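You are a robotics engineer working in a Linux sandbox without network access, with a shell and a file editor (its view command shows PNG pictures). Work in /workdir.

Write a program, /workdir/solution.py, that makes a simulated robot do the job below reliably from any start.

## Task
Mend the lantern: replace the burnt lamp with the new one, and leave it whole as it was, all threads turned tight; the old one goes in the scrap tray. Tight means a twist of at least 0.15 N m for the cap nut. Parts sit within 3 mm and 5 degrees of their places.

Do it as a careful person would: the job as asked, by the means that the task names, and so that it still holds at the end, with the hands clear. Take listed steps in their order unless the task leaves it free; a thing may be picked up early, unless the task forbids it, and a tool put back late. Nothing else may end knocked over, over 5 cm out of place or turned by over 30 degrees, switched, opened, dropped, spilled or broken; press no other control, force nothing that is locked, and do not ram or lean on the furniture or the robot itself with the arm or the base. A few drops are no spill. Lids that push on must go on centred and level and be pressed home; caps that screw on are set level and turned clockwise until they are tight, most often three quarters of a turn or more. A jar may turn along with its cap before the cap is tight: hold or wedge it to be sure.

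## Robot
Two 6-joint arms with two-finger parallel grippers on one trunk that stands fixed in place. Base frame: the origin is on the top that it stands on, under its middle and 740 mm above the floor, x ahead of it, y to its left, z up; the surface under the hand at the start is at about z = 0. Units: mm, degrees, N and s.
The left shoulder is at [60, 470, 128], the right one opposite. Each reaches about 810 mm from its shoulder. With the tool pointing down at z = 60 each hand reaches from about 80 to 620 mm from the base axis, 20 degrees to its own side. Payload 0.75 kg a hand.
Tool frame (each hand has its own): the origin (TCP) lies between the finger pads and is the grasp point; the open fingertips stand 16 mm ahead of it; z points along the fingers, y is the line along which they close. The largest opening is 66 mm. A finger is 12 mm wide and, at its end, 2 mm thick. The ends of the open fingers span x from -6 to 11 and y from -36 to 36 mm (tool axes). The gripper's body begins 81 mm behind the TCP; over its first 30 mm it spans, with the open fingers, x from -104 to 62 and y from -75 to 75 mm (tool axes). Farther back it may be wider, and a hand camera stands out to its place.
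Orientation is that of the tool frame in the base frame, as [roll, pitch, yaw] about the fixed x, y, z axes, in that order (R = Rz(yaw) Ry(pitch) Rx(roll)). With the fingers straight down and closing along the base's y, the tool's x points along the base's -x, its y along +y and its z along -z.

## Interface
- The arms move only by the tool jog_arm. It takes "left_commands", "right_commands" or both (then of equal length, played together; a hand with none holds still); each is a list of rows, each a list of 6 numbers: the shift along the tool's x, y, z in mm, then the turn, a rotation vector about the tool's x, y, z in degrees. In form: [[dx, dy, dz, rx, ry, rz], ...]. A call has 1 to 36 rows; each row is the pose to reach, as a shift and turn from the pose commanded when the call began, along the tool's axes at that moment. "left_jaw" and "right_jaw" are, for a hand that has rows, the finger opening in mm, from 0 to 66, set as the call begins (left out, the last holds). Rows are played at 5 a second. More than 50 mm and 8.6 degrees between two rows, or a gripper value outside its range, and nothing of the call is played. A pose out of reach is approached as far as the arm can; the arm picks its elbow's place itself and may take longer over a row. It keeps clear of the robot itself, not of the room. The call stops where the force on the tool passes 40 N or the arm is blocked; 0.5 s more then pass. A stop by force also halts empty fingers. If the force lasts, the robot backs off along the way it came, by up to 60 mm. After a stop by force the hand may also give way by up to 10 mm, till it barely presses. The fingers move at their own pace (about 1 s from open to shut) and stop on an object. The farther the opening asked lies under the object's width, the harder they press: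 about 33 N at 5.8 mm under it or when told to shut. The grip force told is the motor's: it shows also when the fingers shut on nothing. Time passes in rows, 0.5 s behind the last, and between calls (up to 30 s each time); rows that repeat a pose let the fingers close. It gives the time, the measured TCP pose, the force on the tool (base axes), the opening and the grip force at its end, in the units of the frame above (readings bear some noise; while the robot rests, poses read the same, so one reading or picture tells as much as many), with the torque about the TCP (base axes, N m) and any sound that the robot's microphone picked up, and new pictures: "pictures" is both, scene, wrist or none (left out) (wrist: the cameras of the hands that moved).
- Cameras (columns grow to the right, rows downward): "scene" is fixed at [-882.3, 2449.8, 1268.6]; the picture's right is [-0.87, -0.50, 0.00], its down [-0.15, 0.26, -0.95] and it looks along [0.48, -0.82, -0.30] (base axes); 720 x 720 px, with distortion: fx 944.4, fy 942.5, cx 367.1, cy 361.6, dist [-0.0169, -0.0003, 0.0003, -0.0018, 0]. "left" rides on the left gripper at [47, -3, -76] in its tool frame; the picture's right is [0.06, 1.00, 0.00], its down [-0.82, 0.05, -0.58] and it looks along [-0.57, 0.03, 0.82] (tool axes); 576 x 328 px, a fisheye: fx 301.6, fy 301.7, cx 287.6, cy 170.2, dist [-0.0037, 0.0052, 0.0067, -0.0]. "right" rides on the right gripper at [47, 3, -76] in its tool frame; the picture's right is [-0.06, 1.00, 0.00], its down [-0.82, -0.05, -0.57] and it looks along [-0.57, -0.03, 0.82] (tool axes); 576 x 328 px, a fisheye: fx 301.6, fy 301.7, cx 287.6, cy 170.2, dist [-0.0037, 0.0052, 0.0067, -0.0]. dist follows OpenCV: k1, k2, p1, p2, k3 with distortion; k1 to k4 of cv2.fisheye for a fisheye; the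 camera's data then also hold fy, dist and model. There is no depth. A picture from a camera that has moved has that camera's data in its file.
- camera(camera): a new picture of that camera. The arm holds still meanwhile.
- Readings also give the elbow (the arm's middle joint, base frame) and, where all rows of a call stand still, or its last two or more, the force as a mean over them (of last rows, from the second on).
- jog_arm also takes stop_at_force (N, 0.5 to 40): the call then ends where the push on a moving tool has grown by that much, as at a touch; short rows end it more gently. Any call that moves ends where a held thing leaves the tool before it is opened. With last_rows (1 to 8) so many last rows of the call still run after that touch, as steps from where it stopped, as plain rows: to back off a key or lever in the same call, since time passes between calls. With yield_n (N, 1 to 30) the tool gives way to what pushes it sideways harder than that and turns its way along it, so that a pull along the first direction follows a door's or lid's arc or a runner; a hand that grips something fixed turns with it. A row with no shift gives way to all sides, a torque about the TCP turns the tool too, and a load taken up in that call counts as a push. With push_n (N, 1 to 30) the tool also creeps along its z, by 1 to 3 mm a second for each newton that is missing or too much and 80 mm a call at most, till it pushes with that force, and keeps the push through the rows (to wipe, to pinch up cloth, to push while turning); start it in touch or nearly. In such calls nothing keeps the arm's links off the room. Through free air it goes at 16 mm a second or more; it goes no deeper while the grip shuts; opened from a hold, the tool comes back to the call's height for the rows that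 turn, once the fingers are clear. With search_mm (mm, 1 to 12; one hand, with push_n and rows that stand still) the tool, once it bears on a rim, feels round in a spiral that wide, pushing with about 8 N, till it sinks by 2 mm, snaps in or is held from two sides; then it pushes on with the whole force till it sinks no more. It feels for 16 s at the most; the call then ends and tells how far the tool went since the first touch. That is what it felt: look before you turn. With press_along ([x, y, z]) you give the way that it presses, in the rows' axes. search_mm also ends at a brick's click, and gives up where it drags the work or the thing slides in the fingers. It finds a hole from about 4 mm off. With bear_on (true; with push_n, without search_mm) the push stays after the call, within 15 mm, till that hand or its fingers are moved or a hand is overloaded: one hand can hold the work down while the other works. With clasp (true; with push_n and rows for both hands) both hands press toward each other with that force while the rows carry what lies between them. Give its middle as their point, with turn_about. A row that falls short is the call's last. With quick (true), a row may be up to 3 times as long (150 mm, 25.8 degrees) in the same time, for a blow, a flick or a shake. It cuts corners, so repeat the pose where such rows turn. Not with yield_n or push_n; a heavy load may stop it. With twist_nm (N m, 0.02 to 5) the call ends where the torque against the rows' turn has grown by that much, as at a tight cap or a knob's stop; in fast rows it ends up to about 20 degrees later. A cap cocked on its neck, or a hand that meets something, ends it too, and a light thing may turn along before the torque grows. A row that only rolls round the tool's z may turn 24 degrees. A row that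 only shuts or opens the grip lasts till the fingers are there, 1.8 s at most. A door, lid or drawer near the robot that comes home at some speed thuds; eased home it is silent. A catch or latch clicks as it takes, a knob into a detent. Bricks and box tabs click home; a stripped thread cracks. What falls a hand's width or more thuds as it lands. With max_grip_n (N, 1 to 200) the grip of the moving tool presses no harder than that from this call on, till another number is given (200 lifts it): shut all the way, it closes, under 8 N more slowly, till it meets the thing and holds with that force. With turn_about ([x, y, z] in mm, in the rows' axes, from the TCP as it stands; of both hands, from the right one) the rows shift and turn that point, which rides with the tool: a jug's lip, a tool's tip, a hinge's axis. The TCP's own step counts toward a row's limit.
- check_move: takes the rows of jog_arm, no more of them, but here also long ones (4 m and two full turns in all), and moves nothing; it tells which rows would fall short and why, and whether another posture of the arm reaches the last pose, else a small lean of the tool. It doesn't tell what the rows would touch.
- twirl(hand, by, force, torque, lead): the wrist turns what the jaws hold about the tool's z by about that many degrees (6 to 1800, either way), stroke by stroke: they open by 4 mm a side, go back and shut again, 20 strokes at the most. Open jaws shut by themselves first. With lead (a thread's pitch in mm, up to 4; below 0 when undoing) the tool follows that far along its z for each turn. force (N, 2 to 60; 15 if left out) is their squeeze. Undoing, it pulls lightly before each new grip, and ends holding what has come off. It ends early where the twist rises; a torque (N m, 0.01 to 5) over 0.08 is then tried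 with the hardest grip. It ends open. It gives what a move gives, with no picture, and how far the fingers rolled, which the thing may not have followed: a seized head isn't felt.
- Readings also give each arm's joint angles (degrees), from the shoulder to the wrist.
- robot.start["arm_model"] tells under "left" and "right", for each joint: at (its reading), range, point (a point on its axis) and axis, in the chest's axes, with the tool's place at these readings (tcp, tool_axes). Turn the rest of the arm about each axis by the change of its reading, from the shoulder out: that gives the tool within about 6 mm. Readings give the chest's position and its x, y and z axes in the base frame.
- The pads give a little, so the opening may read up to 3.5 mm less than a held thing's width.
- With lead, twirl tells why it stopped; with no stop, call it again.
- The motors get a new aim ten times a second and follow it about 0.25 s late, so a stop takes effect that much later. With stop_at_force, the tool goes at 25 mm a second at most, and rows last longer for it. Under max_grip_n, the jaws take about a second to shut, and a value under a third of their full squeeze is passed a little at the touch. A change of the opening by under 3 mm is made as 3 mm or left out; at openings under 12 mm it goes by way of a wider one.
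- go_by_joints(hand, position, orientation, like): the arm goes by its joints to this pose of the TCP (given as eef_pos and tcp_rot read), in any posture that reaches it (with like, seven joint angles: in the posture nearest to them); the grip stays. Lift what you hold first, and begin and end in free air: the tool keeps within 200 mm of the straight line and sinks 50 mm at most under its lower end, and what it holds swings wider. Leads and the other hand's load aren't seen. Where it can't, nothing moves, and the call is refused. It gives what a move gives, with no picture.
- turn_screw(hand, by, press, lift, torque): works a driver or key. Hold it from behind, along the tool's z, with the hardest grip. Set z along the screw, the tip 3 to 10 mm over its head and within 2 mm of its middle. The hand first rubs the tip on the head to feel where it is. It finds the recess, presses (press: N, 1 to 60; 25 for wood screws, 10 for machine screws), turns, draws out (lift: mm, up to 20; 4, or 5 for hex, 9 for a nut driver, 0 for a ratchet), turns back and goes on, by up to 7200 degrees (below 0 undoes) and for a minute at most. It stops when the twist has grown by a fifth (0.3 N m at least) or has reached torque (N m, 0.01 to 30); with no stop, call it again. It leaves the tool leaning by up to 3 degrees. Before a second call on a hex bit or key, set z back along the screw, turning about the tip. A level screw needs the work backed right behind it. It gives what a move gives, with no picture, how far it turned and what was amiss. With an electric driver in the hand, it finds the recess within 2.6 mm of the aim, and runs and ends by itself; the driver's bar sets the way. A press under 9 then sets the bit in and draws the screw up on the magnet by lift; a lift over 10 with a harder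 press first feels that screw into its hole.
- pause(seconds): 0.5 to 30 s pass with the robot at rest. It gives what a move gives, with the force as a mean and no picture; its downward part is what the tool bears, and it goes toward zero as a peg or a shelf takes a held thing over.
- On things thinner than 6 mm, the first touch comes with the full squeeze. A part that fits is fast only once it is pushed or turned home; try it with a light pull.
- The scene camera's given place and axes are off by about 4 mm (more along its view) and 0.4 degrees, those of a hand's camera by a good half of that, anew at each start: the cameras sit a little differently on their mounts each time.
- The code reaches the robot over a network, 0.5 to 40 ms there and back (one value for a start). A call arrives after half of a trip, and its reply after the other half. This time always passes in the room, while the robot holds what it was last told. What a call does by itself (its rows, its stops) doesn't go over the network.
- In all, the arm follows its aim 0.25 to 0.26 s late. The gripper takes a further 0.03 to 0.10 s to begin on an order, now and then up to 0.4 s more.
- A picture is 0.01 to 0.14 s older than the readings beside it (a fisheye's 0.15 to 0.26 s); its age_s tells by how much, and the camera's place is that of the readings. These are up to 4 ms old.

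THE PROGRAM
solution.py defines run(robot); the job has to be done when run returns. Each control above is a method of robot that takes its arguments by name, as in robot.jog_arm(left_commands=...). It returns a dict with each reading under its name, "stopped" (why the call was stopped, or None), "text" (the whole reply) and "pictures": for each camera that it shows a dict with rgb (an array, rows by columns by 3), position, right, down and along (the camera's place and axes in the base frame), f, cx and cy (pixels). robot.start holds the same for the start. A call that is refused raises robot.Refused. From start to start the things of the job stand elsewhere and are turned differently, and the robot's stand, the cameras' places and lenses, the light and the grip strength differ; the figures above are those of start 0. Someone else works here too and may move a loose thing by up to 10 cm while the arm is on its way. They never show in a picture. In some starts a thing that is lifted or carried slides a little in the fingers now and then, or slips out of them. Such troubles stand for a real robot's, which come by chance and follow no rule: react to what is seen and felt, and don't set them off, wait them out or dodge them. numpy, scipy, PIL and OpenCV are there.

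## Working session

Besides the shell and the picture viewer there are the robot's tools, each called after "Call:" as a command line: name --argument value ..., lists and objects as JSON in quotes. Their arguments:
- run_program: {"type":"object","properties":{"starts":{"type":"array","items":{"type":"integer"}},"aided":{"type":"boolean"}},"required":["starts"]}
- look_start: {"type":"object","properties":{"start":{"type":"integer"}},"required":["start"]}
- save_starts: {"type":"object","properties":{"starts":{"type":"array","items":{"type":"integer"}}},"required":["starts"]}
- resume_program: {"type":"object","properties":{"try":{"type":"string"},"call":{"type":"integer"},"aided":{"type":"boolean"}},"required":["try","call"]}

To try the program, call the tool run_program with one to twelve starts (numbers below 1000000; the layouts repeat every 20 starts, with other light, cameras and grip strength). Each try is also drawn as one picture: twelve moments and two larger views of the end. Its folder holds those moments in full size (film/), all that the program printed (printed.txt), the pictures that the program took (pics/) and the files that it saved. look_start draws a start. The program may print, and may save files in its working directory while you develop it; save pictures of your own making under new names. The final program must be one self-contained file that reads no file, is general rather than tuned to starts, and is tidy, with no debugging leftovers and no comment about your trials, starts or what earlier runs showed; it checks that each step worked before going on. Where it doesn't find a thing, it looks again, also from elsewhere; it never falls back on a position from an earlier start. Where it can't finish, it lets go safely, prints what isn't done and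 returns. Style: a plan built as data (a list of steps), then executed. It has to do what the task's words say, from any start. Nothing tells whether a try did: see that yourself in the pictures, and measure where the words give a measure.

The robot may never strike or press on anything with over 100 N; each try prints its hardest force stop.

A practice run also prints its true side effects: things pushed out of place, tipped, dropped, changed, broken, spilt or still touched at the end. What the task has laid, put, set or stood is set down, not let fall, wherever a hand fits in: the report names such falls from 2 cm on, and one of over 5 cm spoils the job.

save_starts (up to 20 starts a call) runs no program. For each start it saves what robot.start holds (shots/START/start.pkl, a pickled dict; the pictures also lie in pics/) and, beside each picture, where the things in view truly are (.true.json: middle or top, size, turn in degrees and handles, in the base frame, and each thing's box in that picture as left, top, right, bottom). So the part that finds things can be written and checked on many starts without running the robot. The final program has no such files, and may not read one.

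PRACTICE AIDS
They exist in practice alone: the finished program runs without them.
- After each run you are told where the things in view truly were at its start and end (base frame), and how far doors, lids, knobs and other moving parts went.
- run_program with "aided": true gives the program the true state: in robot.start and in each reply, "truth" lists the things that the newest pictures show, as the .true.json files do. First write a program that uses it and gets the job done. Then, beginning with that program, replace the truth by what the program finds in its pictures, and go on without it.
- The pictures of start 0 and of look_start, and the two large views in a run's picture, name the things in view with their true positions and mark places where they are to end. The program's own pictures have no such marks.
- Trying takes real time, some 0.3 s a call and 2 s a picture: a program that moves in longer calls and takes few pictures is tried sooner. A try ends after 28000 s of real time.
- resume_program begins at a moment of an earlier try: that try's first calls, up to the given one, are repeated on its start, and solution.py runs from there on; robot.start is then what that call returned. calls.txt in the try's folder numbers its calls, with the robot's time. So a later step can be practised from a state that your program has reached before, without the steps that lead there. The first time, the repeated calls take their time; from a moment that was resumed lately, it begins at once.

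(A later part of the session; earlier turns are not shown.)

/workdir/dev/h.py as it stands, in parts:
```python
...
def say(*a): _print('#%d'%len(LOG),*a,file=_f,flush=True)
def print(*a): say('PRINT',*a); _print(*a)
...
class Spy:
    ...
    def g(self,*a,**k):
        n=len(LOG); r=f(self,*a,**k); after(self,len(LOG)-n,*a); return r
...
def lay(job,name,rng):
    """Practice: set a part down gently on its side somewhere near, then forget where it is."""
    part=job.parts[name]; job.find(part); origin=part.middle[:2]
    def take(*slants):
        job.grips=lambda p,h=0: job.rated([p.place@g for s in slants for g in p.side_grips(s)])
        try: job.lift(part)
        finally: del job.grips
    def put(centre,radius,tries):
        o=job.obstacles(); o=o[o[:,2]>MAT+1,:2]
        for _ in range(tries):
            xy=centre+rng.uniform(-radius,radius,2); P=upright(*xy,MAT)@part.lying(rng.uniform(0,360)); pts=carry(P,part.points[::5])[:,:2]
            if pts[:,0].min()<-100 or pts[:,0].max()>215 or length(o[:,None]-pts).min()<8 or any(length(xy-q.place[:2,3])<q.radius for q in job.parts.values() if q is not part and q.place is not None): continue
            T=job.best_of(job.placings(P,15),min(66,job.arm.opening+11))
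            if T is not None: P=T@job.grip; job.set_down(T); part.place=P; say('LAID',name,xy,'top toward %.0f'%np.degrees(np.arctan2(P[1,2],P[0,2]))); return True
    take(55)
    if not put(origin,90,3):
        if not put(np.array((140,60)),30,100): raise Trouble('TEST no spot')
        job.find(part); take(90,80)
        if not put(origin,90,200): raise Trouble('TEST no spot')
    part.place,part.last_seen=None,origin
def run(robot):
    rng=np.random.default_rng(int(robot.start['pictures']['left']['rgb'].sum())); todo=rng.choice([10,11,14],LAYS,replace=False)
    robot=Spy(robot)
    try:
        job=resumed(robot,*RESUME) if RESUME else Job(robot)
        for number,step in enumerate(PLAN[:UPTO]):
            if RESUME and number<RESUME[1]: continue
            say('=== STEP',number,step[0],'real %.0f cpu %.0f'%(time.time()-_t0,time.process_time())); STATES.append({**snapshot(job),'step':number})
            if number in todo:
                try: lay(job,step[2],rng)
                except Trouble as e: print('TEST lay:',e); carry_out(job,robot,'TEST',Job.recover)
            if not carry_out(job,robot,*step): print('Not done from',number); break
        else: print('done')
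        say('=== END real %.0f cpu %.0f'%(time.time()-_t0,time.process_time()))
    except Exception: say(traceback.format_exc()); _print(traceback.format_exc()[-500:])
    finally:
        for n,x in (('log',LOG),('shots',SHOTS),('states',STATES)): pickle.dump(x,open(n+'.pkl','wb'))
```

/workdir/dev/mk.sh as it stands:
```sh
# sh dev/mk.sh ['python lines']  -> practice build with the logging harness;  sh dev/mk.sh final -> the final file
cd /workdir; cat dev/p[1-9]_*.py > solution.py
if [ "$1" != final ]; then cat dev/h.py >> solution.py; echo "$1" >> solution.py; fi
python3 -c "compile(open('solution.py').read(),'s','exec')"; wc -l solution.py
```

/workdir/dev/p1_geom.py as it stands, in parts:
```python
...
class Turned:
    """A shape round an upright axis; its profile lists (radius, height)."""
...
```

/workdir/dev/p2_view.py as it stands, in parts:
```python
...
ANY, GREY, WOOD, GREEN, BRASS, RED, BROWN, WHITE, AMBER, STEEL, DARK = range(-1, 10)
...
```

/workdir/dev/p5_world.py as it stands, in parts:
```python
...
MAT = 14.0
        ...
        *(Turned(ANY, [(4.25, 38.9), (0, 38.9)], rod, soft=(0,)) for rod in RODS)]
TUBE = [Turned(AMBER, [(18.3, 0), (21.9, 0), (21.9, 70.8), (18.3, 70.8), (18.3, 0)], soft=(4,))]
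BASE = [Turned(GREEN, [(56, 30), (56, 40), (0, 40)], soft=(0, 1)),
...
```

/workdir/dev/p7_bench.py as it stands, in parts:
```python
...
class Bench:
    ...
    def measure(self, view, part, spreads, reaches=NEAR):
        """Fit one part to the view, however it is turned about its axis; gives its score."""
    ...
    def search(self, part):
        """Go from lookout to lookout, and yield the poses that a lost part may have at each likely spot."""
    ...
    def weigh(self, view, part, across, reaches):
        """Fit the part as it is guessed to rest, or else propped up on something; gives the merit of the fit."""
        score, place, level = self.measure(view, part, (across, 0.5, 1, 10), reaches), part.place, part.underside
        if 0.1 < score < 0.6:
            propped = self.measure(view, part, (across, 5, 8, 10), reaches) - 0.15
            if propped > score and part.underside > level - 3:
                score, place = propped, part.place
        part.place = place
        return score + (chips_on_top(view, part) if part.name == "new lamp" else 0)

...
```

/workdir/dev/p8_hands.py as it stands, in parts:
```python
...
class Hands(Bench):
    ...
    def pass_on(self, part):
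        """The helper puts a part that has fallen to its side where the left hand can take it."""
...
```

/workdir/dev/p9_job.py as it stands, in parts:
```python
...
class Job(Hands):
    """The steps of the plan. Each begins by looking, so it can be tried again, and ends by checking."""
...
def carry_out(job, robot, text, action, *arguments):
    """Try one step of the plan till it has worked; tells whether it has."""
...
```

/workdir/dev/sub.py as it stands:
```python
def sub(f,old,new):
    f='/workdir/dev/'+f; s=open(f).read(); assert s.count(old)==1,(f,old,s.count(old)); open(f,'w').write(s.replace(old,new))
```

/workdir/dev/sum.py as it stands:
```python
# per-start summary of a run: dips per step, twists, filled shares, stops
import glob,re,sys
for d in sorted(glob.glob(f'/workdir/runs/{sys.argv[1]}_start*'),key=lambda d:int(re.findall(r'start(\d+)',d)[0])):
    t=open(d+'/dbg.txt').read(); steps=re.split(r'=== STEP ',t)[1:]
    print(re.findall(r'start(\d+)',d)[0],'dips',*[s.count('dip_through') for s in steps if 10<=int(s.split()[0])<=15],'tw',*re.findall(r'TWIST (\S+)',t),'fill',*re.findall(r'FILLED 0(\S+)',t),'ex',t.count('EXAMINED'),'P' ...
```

```bash
cd /workdir && cat > /tmp/e.py <<'E'
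exec(open('/workdir/dev/sub.py').read())
sub('p5_world.py','''TUBE = [Turned(AMBER, [(18.3, 0), (21.9, 0), (21.9, 70.8), (18.3, 70.8), (18.3, 0)], soft=(4,))]''','''TUBE = [Turned(AMBER, [(18.3, 12), (21.9, 12), (21.9, 70.8), (18.3, 70.8), (18.3, 12)], soft=(0, 1, 4)),
        Turned(ANY, [(18.3, 12), (18.3, 0), (21.9, 0), (21.9, 12)], soft=(0, 3))]  # its foot shows no colour''')
sub('p7_bench.py','''        if 0.1 < score < 0.6:
            propped = self.measure(view, part, (across, 5, 8, 10), reaches) - 0.15
            if propped > score and part.underside > level - 3:''','''        if 0.1 < score < 0.55:
            propped = self.measure(view, part, (across, 5, 8, 10), reaches) - 0.2
            if propped > score and (abs(part.underside - level) < 3 or level > MAT + 10):''')
sub('p7_bench.py','''        if 0.1 < score < 0.55:''','''        if 0.1 < score < 0.55:''')
E
python3 /tmp/e.py; python3 dev/ex.py "029/32:new lamp:403:407:411" "029/39:new lamp:397:401:405" "029/33:new lamp:394:398:402" "029/37:new lamp:428:432:436" "029/34:left nut:647:651:655" "029/39:tube:867:871:875" "029/40:tube:seat:704:704" "029/38:tube:seat:633:633" "029/38:tube:469:473:477"; python3 dev/dry.py | grep -c mended
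```

```text
029/32:new lamp:403:407:411 22 [  49.7 -174.7   25.4  -86.    -4.  -176. ] [1.   0.99 0.9  0.81] [0.71 0.7  0.76 0.56 0.64 0.72] 4s
029/39:new lamp:397:401:405 22 [  53.5 -149.3   25.5  -76.5   13.5  166.5] [0.99 0.94 0.94 0.61] [0.84 0.83 0.83 0.35 0.58 0.84] 4s
029/33:new lamp:394:398:402 26 [  55.4 -136.6   25.4  -70.5  -19.5 -160.5] [1.05 1.04 1.03 0.79] [0.96 0.96 0.97 0.69 0.72 0.51] 5s
029/37:new lamp:428:432:436 26 [  32.8 -102.2   25.3   24.9   65.1 -114.9] [1.11 1.11 1.1  0.92] [0.98 0.98 0.98 0.98 0.98 0.39] 4s
029/34:left nut:647:651:655 26 [-84.4  74.9  24.9 -25.5 -64.5  64.5] [0.89 0.87 0.86 0.56] [0.99 0.99 0.99 0.41 0.99 0.49] 4s
029/39:tube:867:871:875 13 [171.9  40.8  13.9   0.2  -0.    0. ] [0.64 0.22 0.2  0.2 ] [0.47 0.02 0.   0.   0.01 0.  ] 4s
029/40:tube:seat:704:704 4 [-0.4 -0.1 53.1  2.8 -2.4 -0.1] [0.49 0.47 0.47 0.35] [0.52 0.66 0.48 0.37] 2s
029/38:tube:seat:633:633 4 [-1.3  1.5 40.6  0.4 -0.  -0. ] [0.96 0.73 0.73 0.36] [0.95 0.93 0.98 0.34] 1s
029/38:tube:469:473:477 13 [-72.2 285.7  35.5  41.4  48.6  48.6] [0.81 0.8  0.77 0.28] [0.77 0.74 0.77 0.19 0.41 0.2 ] 3s
4
```

```bash
cd /workdir && cat > /tmp/e.py <<'E'
exec(open('/workdir/dev/sub.py').read())
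sub('h.py','''    part.place,part.last_seen=None,origin
''','''    if name=='new lamp' and rng.random()<.6: say('PASS ON'); job.pass_on(part); say('PASSED')
    else: part.place,part.last_seen=None,origin
''')
sub('h.py',"print('Not done from',number); break","carry_out(job,robot,'let go safely',Job.stand_back); print('Not done from',number); break")
E
python3 /tmp/e.py; sh dev/mk.sh 'LAYS=2'; mkdir -p dev/bak030; cp dev/p*.py dev/h.py dev/bak030
```

```text
1925 solution.py
```

Call:
run_program --starts '[32,39,40,43,45,47,48,60]' --aided true

```text
start 32: the program ran to its end; ended at 1505 s after 978 calls; force stops 0; side effects: none; picture: runs/030_start32/film.png
truly, at the start (base frame, mm): louvre ring middle [290.0, 110.0, 65.0], turned -90.0 degrees; louvre ring middle [290.0, 110.0, 93.0], turned -90.0 degrees; lantern hood middle [290.0, 110.0, 126.0], turned -90.0 degrees; new lamp middle [235.0, -15.0, 51.0], turned -90.0 degrees; cap nut middle [290.0, 158.0, 126.0], turned -90.0 degrees; cap nut middle [290.0, 62.0, 126.0], turned -90.0 degrees; scrap tray top [265.0, -150.0, 18.0], turned -90.0 degrees; scrap tray middle [265.0, -150.0, 28.0], turned -90.0 degrees; lantern base middle [290.0, 110.0, 70.0], turned -90.0 degrees; lantern repair board middle [350.0, 110.0, 13.0], turned -90.0 degrees; lantern leaflet middle [620.0, 110.0, 133.0], turned -90.0 degrees
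truly, at the end (base frame, mm): louvre ring middle [290.0, 111.0, 65.0], turned -90.0 degrees; louvre ring middle [290.0, 111.0, 93.0], turned -90.0 degrees; lantern hood middle [289.0, 111.0, 126.0], turned -90.0 degrees; cap nut middle [290.0, 159.0, 126.0], turned -97.0 degrees; cap nut middle [290.0, 63.0, 126.0], turned -66.0 degrees; burnt lamp middle [269.0, -159.0, 30.0], turned -148.0 degrees; scrap tray top [265.0, -150.0, 18.0], turned -90.0 degrees; lantern base middle [290.0, 111.0, 70.0], turned -90.0 degrees; scrap tray middle [265.0, -150.0, 28.0], turned -90.0 degrees; lantern repair board middle [350.0, 110.0, 13.0], turned -90.0 degrees; lantern leaflet middle [620.0, 110.0, 133.0], turned -90.0 degrees
put the hood back: the left arm stopped: stopped in row 5 (left hand): the held thing left the tool; the commanded pose is now the measured one
done

start 39: the program ran to its end; ended at 1561 s after 1027 calls; force stops 0; side effects: none; picture: runs/030_start39/film.png
truly, at the start (base frame, mm): louvre ring middle [290.0, 110.0, 65.0], turned -90.0 degrees; louvre ring middle [290.0, 110.0, 93.0], turned -90.0 degrees; lantern hood middle [290.0, 110.0, 126.0], turned -90.0 degrees; new lamp middle [235.0, -15.0, 51.0], turned -90.0 degrees; cap nut middle [290.0, 158.0, 126.0], turned -90.0 degrees; cap nut middle [290.0, 62.0, 126.0], turned -90.0 degrees; scrap tray top [265.0, -150.0, 18.0], turned -90.0 degrees; lantern base middle [290.0, 110.0, 70.0], turned -90.0 degrees; scrap tray middle [265.0, -150.0, 28.0], turned -90.0 degrees; lantern repair board middle [350.0, 110.0, 13.0], turned -90.0 degrees; lantern leaflet middle [620.0, 110.0, 133.0], turned -90.0 degrees
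truly, at the end (base frame, mm): louvre ring middle [289.0, 111.0, 65.0], turned -90.0 degrees; louvre ring middle [290.0, 111.0, 93.0], turned -90.0 degrees; lantern hood middle [289.0, 111.0, 126.0], turned -90.0 degrees; cap nut middle [289.0, 159.0, 126.0], turned -141.0 degrees; cap nut middle [289.0, 63.0, 126.0], turned -155.0 degrees; burnt lamp middle [269.0, -161.0, 30.0], turned -150.0 degrees; scrap tray top [265.0, -150.0, 18.0], turned -90.0 degrees; lantern base middle [289.0, 111.0, 70.0], turned -90.0 degrees; scrap tray middle [265.0, -150.0, 28.0], turned -90.0 degrees; lantern repair board middle [350.0, 110.0, 13.0], turned -90.0 degrees; lantern leaflet middle [620.0, 110.0, 133.0], turned -90.0 degrees
done

start 40: the program ran to its end; ended at 1486 s after 1005 calls; force stops 0; side effects: none; picture: runs/030_start40/film.png
truly, at the start (base frame, mm): louvre ring middle [290.0, 110.0, 65.0], turned -90.0 degrees; louvre ring middle [290.0, 110.0, 93.0], turned -90.0 degrees; lantern hood middle [290.0, 110.0, 126.0], turned -90.0 degrees; new lamp middle [235.0, -15.0, 51.0], turned -90.0 degrees; cap nut middle [290.0, 158.0, 126.0], turned -90.0 degrees; cap nut middle [290.0, 62.0, 126.0], turned -90.0 degrees; scrap tray top [148.0, -47.0, 13.0], turned 82.0 degrees; lantern base middle [290.0, 110.0, 70.0], turned -90.0 degrees; lantern repair board middle [350.0, 110.0, 13.0], turned -90.0 degrees; lantern leaflet middle [624.0, 51.0, 133.0], turned -89.0 degrees; scrap tray middle [146.0, -47.0, 23.0], turned 82.0 degrees
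truly, at the end (base frame, mm): louvre ring middle [289.0, 110.0, 65.0], turned -90.0 degrees; louvre ring middle [289.0, 110.0, 93.0], turned -90.0 degrees; lantern hood middle [290.0, 111.0, 126.0], turned -91.0 degrees; cap nut middle [289.0, 159.0, 126.0], turned -114.0 degrees; cap nut middle [289.0, 63.0, 126.0], turned -149.0 degrees; burnt lamp middle [106.0, -55.0, 18.0], turned 0.0 degrees; scrap tray top [146.0, -47.0, 13.0], turned 83.0 degrees; lantern base middle [289.0, 111.0, 70.0], turned -90.0 degrees; lantern repair board middle [350.0, 110.0, 13.0], turned -90.0 degrees; scrap tray middle [144.0, -47.0, 22.0], turned 83.0 degrees
done

start 43: the program ran to its end; ended at 1455 s after 991 calls; force stops 0; side effects: none; picture: runs/030_start43/film.png
truly, at the start (base frame, mm): louvre ring middle [290.0, 60.0, 65.0], turned -90.0 degrees; louvre ring middle [290.0, 60.0, 93.0], turned -90.0 degrees; lantern hood middle [290.0, 60.0, 126.0], turned -90.0 degrees; new lamp middle [235.0, -65.0, 51.0], turned -90.0 degrees; cap nut middle [290.0, 108.0, 126.0], turned -90.0 degrees; cap nut middle [290.0, 12.0, 126.0], turned -90.0 degrees; scrap tray top [265.0, -200.0, 18.0], turned -90.0 degrees; scrap tray middle [265.0, -200.0, 28.0], turned -90.0 degrees; lantern base middle [290.0, 60.0, 70.0], turned -90.0 degrees; lantern repair board middle [350.0, 60.0, 13.0], turned -90.0 degrees; lantern leaflet middle [620.0, 60.0, 133.0], turned -90.0 degrees
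truly, at the end (base frame, mm): louvre ring middle [289.0, 61.0, 65.0], turned -90.0 degrees; louvre ring middle [289.0, 61.0, 93.0], turned -90.0 degrees; lantern hood middle [289.0, 62.0, 126.0], turned -90.0 degrees; cap nut middle [289.0, 13.0, 126.0], turned 174.0 degrees; burnt lamp middle [268.0, -206.0, 30.0], turned -150.0 degrees; scrap tray top [265.0, -200.0, 18.0], turned -90.0 degrees; lantern base middle [289.0, 61.0, 70.0], turned -90.0 degrees; scrap tray middle [265.0, -200.0, 28.0], turned -90.0 degrees; lantern repair board middle [350.0, 60.0, 13.0], turned -90.0 degrees; lantern leaflet middle [620.0, 60.0, 133.0], turned -90.0 degrees
done

start 45: the program ran to its end; ended at 1696 s after 1156 calls; force stops 0; side effects: none; picture: runs/030_start45/film.png
truly, at the start (base frame, mm): louvre ring middle [290.0, 60.0, 65.0], turned -90.0 degrees; louvre ring middle [290.0, 60.0, 93.0], turned -90.0 degrees; lantern hood middle [290.0, 60.0, 126.0], turned -90.0 degrees; new lamp middle [235.0, -65.0, 51.0], turned -90.0 degrees; cap nut middle [290.0, 108.0, 126.0], turned -90.0 degrees; cap nut middle [290.0, 12.0, 126.0], turned -90.0 degrees; scrap tray top [265.0, -200.0, 18.0], turned -90.0 degrees; lantern base middle [290.0, 60.0, 70.0], turned -90.0 degrees; scrap tray middle [265.0, -200.0, 28.0], turned -90.0 degrees; lantern repair board middle [350.0, 60.0, 13.0], turned -90.0 degrees; lantern leaflet middle [620.0, 60.0, 133.0], turned -90.0 degrees
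truly, at the end (base frame, mm): louvre ring middle [289.0, 61.0, 65.0], turned -90.0 degrees; louvre ring middle [289.0, 61.0, 93.0], turned -90.0 degrees; lantern hood middle [289.0, 62.0, 126.0], turned -89.0 degrees; cap nut middle [289.0, 109.0, 126.0], turned -70.0 degrees; cap nut middle [289.0, 13.0, 126.0], turned -49.0 degrees; burnt lamp middle [270.0, -211.0, 30.0], turned -150.0 degrees; scrap tray top [265.0, -200.0, 18.0], turned -90.0 degrees; lantern base middle [289.0, 61.0, 70.0], turned -90.0 degrees; scrap tray middle [265.0, -200.0, 28.0], turned -90.0 degrees; lantern repair board middle [350.0, 60.0, 13.0], turned -90.0 degrees; lantern leaflet middle [620.0, 60.0, 133.0], turned -90.0 degrees
push the new lamp in: the new lamp has been moved
done

start 47: the program ran to its end; ended at 1293 s after 873 calls; force stops 0; side effects: none; picture: runs/030_start47/film.png
truly, at the start (base frame, mm): louvre ring middle [290.0, 60.0, 65.0], turned -90.0 degrees; louvre ring middle [290.0, 60.0, 93.0], turned -90.0 degrees; lantern hood middle [290.0, 60.0, 126.0], turned -90.0 degrees; new lamp middle [235.0, -65.0, 51.0], turned -90.0 degrees; cap nut middle [290.0, 108.0, 126.0], turned -90.0 degrees; cap nut middle [290.0, 12.0, 126.0], turned -90.0 degrees; scrap tray top [265.0, -200.0, 18.0], turned -90.0 degrees; lantern base middle [290.0, 60.0, 70.0], turned -90.0 degrees; scrap tray middle [265.0, -200.0, 28.0], turned -90.0 degrees; lantern repair board middle [350.0, 60.0, 13.0], turned -90.0 degrees; lantern leaflet middle [620.0, 60.0, 133.0], turned -90.0 degrees
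truly, at the end (base frame, mm): louvre ring middle [289.0, 60.0, 65.0], turned -90.0 degrees; louvre ring middle [290.0, 61.0, 93.0], turned -90.0 degrees; lantern hood middle [290.0, 60.0, 126.0], turned -89.0 degrees; cap nut middle [505.0, 224.0, 24.0], turned 15.0 degrees; cap nut middle [234.0, 254.0, 25.0], turned -118.0 degrees; burnt lamp middle [266.0, -208.0, 30.0], turned -151.0 degrees; scrap tray top [265.0, -200.0, 18.0], turned -90.0 degrees; lantern base middle [290.0, 60.0, 70.0], turned -90.0 degrees; scrap tray middle [265.0, -200.0, 28.0], turned -90.0 degrees; lantern repair board middle [350.0, 60.0, 13.0], turned -90.0 degrees; lantern leaflet middle [620.0, 60.0, 133.0], turned -90.0 degrees
TEST lay: the left arm stopped: stopped in row 5 (left hand): the held thing left the tool; the commanded pose is now the measured one
screw the left nut tight: the left nut has been moved
screw the left nut tight: the hand has no room there
screw the left nut tight: the hand has no room there
screw the left nut tight: the hand has no room there
screw the left nut tight: the hand has no room there
screw the left nut tight: the hand has no room there
screw the left nut tight: the hand has no room there
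screw the left nut tight: the hand has no room there
Not done from 14

start 48: the program ran to its end; ended at 1632 s after 1138 calls; force stops 0; side effects: none; picture: runs/030_start48/film.png
truly, at the start (base frame, mm): louvre ring middle [290.0, 110.0, 65.0], turned -90.0 degrees; louvre ring middle [290.0, 110.0, 93.0], turned -90.0 degrees; lantern hood middle [290.0, 110.0, 126.0], turned -90.0 degrees; new lamp middle [235.0, -15.0, 51.0], turned -90.0 degrees; cap nut middle [290.0, 158.0, 126.0], turned -90.0 degrees; cap nut middle [290.0, 62.0, 126.0], turned -90.0 degrees; scrap tray top [265.0, -150.0, 18.0], turned -90.0 degrees; lantern base middle [290.0, 110.0, 70.0], turned -90.0 degrees; scrap tray middle [265.0, -150.0, 28.0], turned -90.0 degrees; lantern repair board middle [350.0, 110.0, 13.0], turned -90.0 degrees; lantern leaflet middle [620.0, 110.0, 133.0], turned -90.0 degrees
truly, at the end (base frame, mm): louvre ring middle [289.0, 111.0, 65.0], turned -90.0 degrees; louvre ring middle [289.0, 110.0, 93.0], turned -90.0 degrees; lantern hood middle [289.0, 111.0, 126.0], turned -90.0 degrees; cap nut middle [289.0, 159.0, 126.0], turned 81.0 degrees; cap nut middle [289.0, 63.0, 126.0], turned -155.0 degrees; burnt lamp middle [268.0, -161.0, 30.0], turned -150.0 degrees; scrap tray top [265.0, -150.0, 18.0], turned -90.0 degrees; lantern base middle [289.0, 111.0, 70.0], turned -90.0 degrees; scrap tray middle [265.0, -150.0, 28.0], turned -90.0 degrees; lantern repair board middle [350.0, 110.0, 13.0], turned -90.0 degrees; lantern leaflet middle [620.0, 110.0, 133.0], turned -90.0 degrees
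put the upper ring back: the upper ring does not go onto the tube
TEST lay: the left nut has been moved
done

start 60: the program ran to its end; ended at 1602 s after 1105 calls; force stops 0; side effects: none; picture: runs/030_start60/film.png
truly, at the start (base frame, mm): louvre ring middle [290.0, 110.0, 65.0], turned -90.0 degrees; louvre ring middle [290.0, 110.0, 93.0], turned -90.0 degrees; lantern hood middle [290.0, 110.0, 126.0], turned -90.0 degrees; new lamp middle [235.0, -15.0, 51.0], turned -90.0 degrees; cap nut middle [290.0, 158.0, 126.0], turned -90.0 degrees; cap nut middle [290.0, 62.0, 126.0], turned -90.0 degrees; scrap tray top [148.0, -47.0, 13.0], turned 82.0 degrees; lantern base middle [290.0, 110.0, 70.0], turned -90.0 degrees; scrap tray middle [146.0, -47.0, 23.0], turned 82.0 degrees; lantern repair board middle [350.0, 110.0, 13.0], turned -90.0 degrees; lantern leaflet middle [624.0, 51.0, 133.0], turned -89.0 degrees
truly, at the end (base frame, mm): louvre ring middle [289.0, 110.0, 65.0], turned -90.0 degrees; louvre ring middle [289.0, 111.0, 93.0], turned -90.0 degrees; lantern hood middle [289.0, 111.0, 126.0], turned -90.0 degrees; cap nut middle [289.0, 159.0, 126.0], turned -179.0 degrees; cap nut middle [289.0, 63.0, 126.0], turned -130.0 degrees; burnt lamp middle [103.0, -49.0, 18.0], turned -10.0 degrees; scrap tray top [146.0, -47.0, 13.0], turned 83.0 degrees; lantern base middle [289.0, 111.0, 70.0], turned -90.0 degrees; lantern repair board middle [350.0, 110.0, 13.0], turned -90.0 degrees; scrap tray middle [144.0, -47.0, 22.0], turned 83.0 degrees
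done
```

```bash
cd /workdir; python3 dev/sum.py 030; grep -c PASSED runs/030*/dbg.txt | tr '\n' ' '; grep "  left nut" runs/030_start43/dbg.txt | tail -1; grep -E "left nut|EXAM" runs/030_start47/dbg.txt | grep -E "EXAM|TRUE" | tail -1;  grep -B3 "PRINT TEST" runs/030_start47/dbg.txt | cut -c1-130; grep -A1 "PRINT TEST" runs/030_start47/dbg.txt | tail -1| cut -c1-130; python3 - <<'E'
import cv2,numpy as np
a=[cv2.imread(f'/workdir/runs/030_start{s}/film.png')[640:900,120:520] for s in (43,47)]
cv2.imwrite('/workdir/tmp/a.png',cv2.resize(np.hstack(a),None,fx=1.7,fy=1.7,interpolation=cv2.INTER_CUBIC))
E
```

```text
32 dips 1 2 2 1 1 1 tw 0.37 0.31 fill .000 .133 .134 ex 2 P 1 heard pop snap
39 dips 1 2 2 1 1 1 tw 0.31 0.31 fill .000 .136 .137 ex 1 P 0 heard pop snap
40 dips 1 2 5 1 1 1 tw 0.29 0.30 fill .000 .157 .159 ex 1 P 0 heard pop snap
43 dips 1 2 2 1 1 1 tw 0.30 0.33 fill .000 .130 .134 ex 3 P 0 heard pop snap
45 dips 1 2 8 1 1 1 tw 0.31 0.32 fill .000 .135 .129 ex 3 P 1 heard pop snap
47 dips 1 2 2 1 0 tw fill .000 .136 ex 2 P 9 heard pop snap
48 dips 1 2 15 1 1 1 tw 0.36 0.31 fill .000 .137 .134 ex 3 P 2 heard pop snap
60 dips 1 2 9 1 1 1 tw 0.33 0.28 fill .000 .129 .146 ex 3 P 0 heard pop snap
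runs/030_start32/dbg.txt:1 runs/030_start39/dbg.txt:1 runs/030_start40/dbg.txt:1 runs/030_start43/dbg.txt:0 runs/030_start45/dbg.txt:0 runs/030_start47/dbg.txt:1 runs/030_start48/dbg.txt:0 runs/030_start60/dbg.txt:0 #862       left nut 0.77 [ -0.6  49.1 115.7   0.2   0.3  -0. ] TRUE-me [ 0.5 -0.2 -0.9] tilt 0
#868       left nut 0.91 [211.6 175.5  24.9  14.7 -75.3 -75.3] TRUE-me [ 0.5 -0.7 -1. ] tilt 90
#684       left nut 0.83 [ -55.9  141.3   35.2   -1.2    1.  -165.4] TRUE-me [ 1.1 -1.5 -0.4] tilt 1
#684    grip [-2.  -0.1  2.4 54.3  0.5 90.1]
#686    >> jog_arm stopped in row 5 (left hand): the held thing left the tool; the commanded pose is now the measured one
#686 PRINT TEST lay: the left arm stopped: stopped in row 5 (left hand): the held thing left the tool; the commanded pose is now t
#687 ease_to l t 1037.0 [-59.4 145.  171.  -11.9  53.3 -75.9] F [-1.1, 0.3, 0.5] Tz 0.15 w 0.0 20.6 q6 -88
```

View /workdir/tmp/a.png

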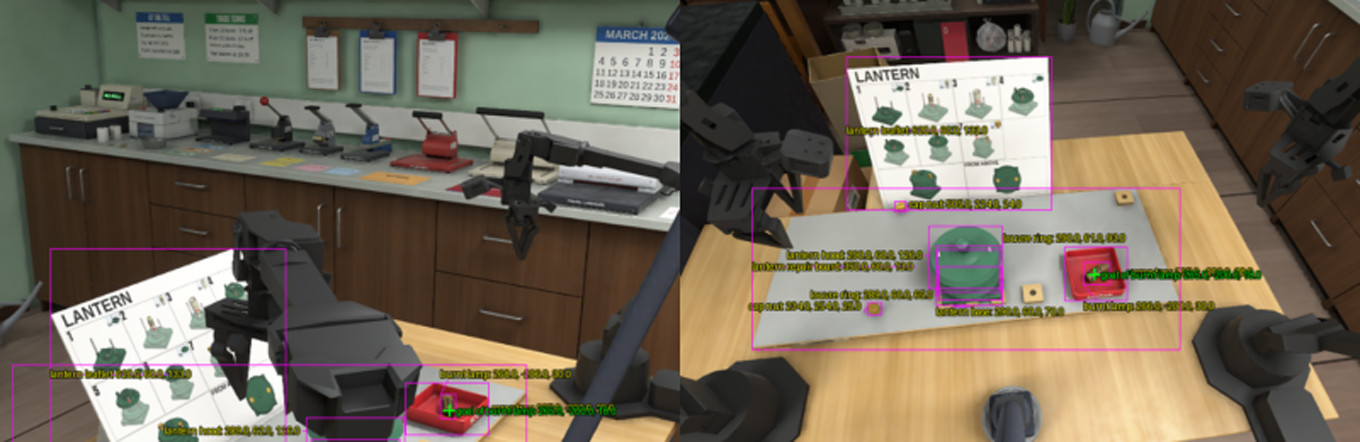

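```bash
cd /workdir && python3 - <<'E'
import pickle,re,glob,json,numpy as np
np.set_printoptions(precision=1,suppress=True,linewidth=200)
for s in (0,2,3):
  for f in glob.glob(f'shots/{s}/pics/*scene*.true.json'):
    j=json.load(open(f)); j=j if isinstance(j,list) else [v for v in j.values() if isinstance(v,list)][0]
    print([{k:t[k] for k in t if k not in('box','name')} for t in j if 'leaflet' in t['name']])
num=lambda l:np.array(re.search(r'\[([^\]]*)\]',l).group(1).split(),float)
rows=[]
for d in sorted(glob.glob('runs/02[689]_*')+glob.glob('runs/030_*')):
    if d.endswith('029_start40'): continue
    t=open(d+'/dbg.txt').read().split('=== STEP 12')[1].split('=== STEP')[0]; first=1
    for l in t.split('\n'):
        if '  tube ' in l: tube=num(l)
        if '  base ' in l: base=num(l)
        if '   grip [' in l: g=num(l)
        if '  upper ring' in l: ring=num(l)
        if 'dip_through' in l:
            T=num(l)
            if ring[2]<113 and abs(T[5]+90)<3:
                xy=T[:2]+(-g[1],g[0]); ok=T[2]<135.3
                rows.append([*(xy-tube[:2]),*(tube-base)[:2],*tube[3:5],ok,first]); first=0
                if d[-11:] in('030_start48','030_start60','030_start45'): print(d[-2:],np.array(rows[-1][:4]),T[2:5],int(ok),end=' ; ')
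R=np.array(rows); ok=R[:,6]>0; f=R[:,7]>0
print('\nok',ok.sum(),R[ok,:2].mean(0),R[ok,:2].std(0),'fail',(~ok).sum(),R[~ok,:2].mean(0),R[~ok,:2].std(0))
print('first ok',(ok&f).sum(),R[ok&f,:4].mean(0),np.linalg.norm(R[ok&f,2:4],axis=1).mean(),'first fail',(~ok&f).sum(),R[~ok&f,:4].mean(0),np.linalg.norm(R[~ok&f,2:4],axis=1).mean())
E
```

```text
[{'centre': [624.0, 51.0, 133.0], 'size': [420.0, 193.0, 265.0], 'yaw': -89.0, 'tilt': 0, 'foot_top_z': [0.0, 265.0]}]
[{'centre': [622.0, 86.0, 133.0], 'size': [420.0, 193.0, 265.0], 'yaw': -90.0, 'tilt': 0, 'foot_top_z': [0.0, 265.0]}]
[{'centre': [620.0, 60.0, 133.0], 'size': [420.0, 193.0, 265.0], 'yaw': -90.0, 'tilt': 0, 'foot_top_z': [0.0, 265.0]}]
45 [ 0.4 -0.3 -1.2  0.3] [136.9   0.1   0.8] 0 ; 45 [ 0.2 -0.5 -1.2  0.3] [136.8   0.3   0.6] 0 ; 45 [ 0.2 -0.2 -1.2  0.3] [137.    0.3   0.1] 0 ; 45 [ 0.5 -0.1 -1.2  0.3] [136.7   0.2  -0.2] 0 ; 45 [ 0.1  0.3 -1.2  0.3] [136.7   0.2  -0.5] 0 ; 45 [ 0.5  0.3 -1.2  0.3] [136.5   0.3  -0.8] 0 ; 45 [ 0.6 -1.3 -1.2  0.3] [127.8   0.5  -1.6] 1 ; 48 [ 0.4  0.2 -0.7 -1.3] [137.1   0.2  -0.4] 0 ; 48 [ 0.9  0.1 -0.7 -1.3] [137.    0.2  -0.5] 0 ; 48 [ 0.3  0.4 -0.7 -1.3] [136.8   0.3  -1. ] 0 ; 48 [ 0.9 -0.1 -0.7 -1.3] [136.9   0.3  -1.4] 0 ; 48 [-0.   0.7 -0.7 -1.3] [136.8   0.2  -1.3] 0 ; 48 [ 0.1  1.4 -0.7 -1.3] [136.9   0.3  -1.7] 0 ; 48 [ 0.7 -0.3 -0.7 -1.3] [136.7   0.3  -2.3] 0 ; 48 [ 0.1  1.  -0.7 -1.3] [136.8   0.3  -2.9] 0 ; 48 [-0.   1.5 -0.7 -1.3] [136.6   0.1  -3.5] 0 ; 48 [-0.   1.7 -0.7 -1.3] [136.4   0.2  -4.2] 0 ; 48 [ 0.6  0.1 -0.8 -1.4] [137.7   0.2  -0.2] 0 ; 48 [ 0.8 -0.  -0.8 -1.4] [137.5   0.3  -0.2] 0 ; 48 [ 0.2  0.8 -0.8 -1.4] [129.1   0.7  -1. ] 1 ; 60 [ 0.5  0.1 -1.2 -0.1] [137.4   0.5  -1.3] 0 ; 60 [ 0.5 -1.  -1.2 -0.1] [137.4   0.6  -1.6] 0 ; 60 [ 0.6 -0.7 -1.2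 -0.1] [137.3   0.7  -2.4] 0 ; 60 [ 0.7 -1.4 -1.2 -0.1] [137.1   0.3  -2.6] 0 ; 60 [ 0.3  0.  -1.2 -0.1] [137.    0.3  -2.7] 0 ; 60 [ 0.6  0.4 -1.2 -0.1] [137.    0.3  -2.9] 0 ; 60 [ 0.5 -1.3 -1.2 -0.1] [137.    0.4  -3.2] 0 ; 60 [ 0.7 -0.2 -1.2 -0.1] [130.7   0.6  -4. ] 1 ; 
ok 41 [ 0.1 -0.2] [0.4 0.6] fail 60 [ 0.3 -0.1] [0.4 0.6]
first ok 25 [ 0.  -0.   0.2 -0.3] 0.7452538434175335 first fail 15 [ 0.1 -0.2 -0.4  0. ] 1.0719135802698305
```

```bash
cd /workdir && wc -l dev/p*.py && cat dev/mk.sh && cat dev/sub.py
```

```text
  196 dev/p1_geom.py
  150 dev/p2_view.py
  348 dev/p3_arm.py
   69 dev/p4_eye.py
  150 dev/p5_world.py
  116 dev/p6_search.py
  320 dev/p7_bench.py
  300 dev/p8_hands.py
  158 dev/p9_job.py
 1807 total
# sh dev/mk.sh ['python lines']  -> practice build with the logging harness;  sh dev/mk.sh final -> the final file
cd /workdir; cat dev/p[1-9]_*.py > solution.py
if [ "$1" != final ]; then cat dev/h.py >> solution.py; echo "$1" >> solution.py; fi
python3 -c "compile(open('solution.py').read(),'s','exec')"; wc -l solution.py
def sub(f,old,new):
    f='/workdir/dev/'+f; s=open(f).read(); assert s.count(old)==1,(f,old,s.count(old)); open(f,'w').write(s.replace(old,new))
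```

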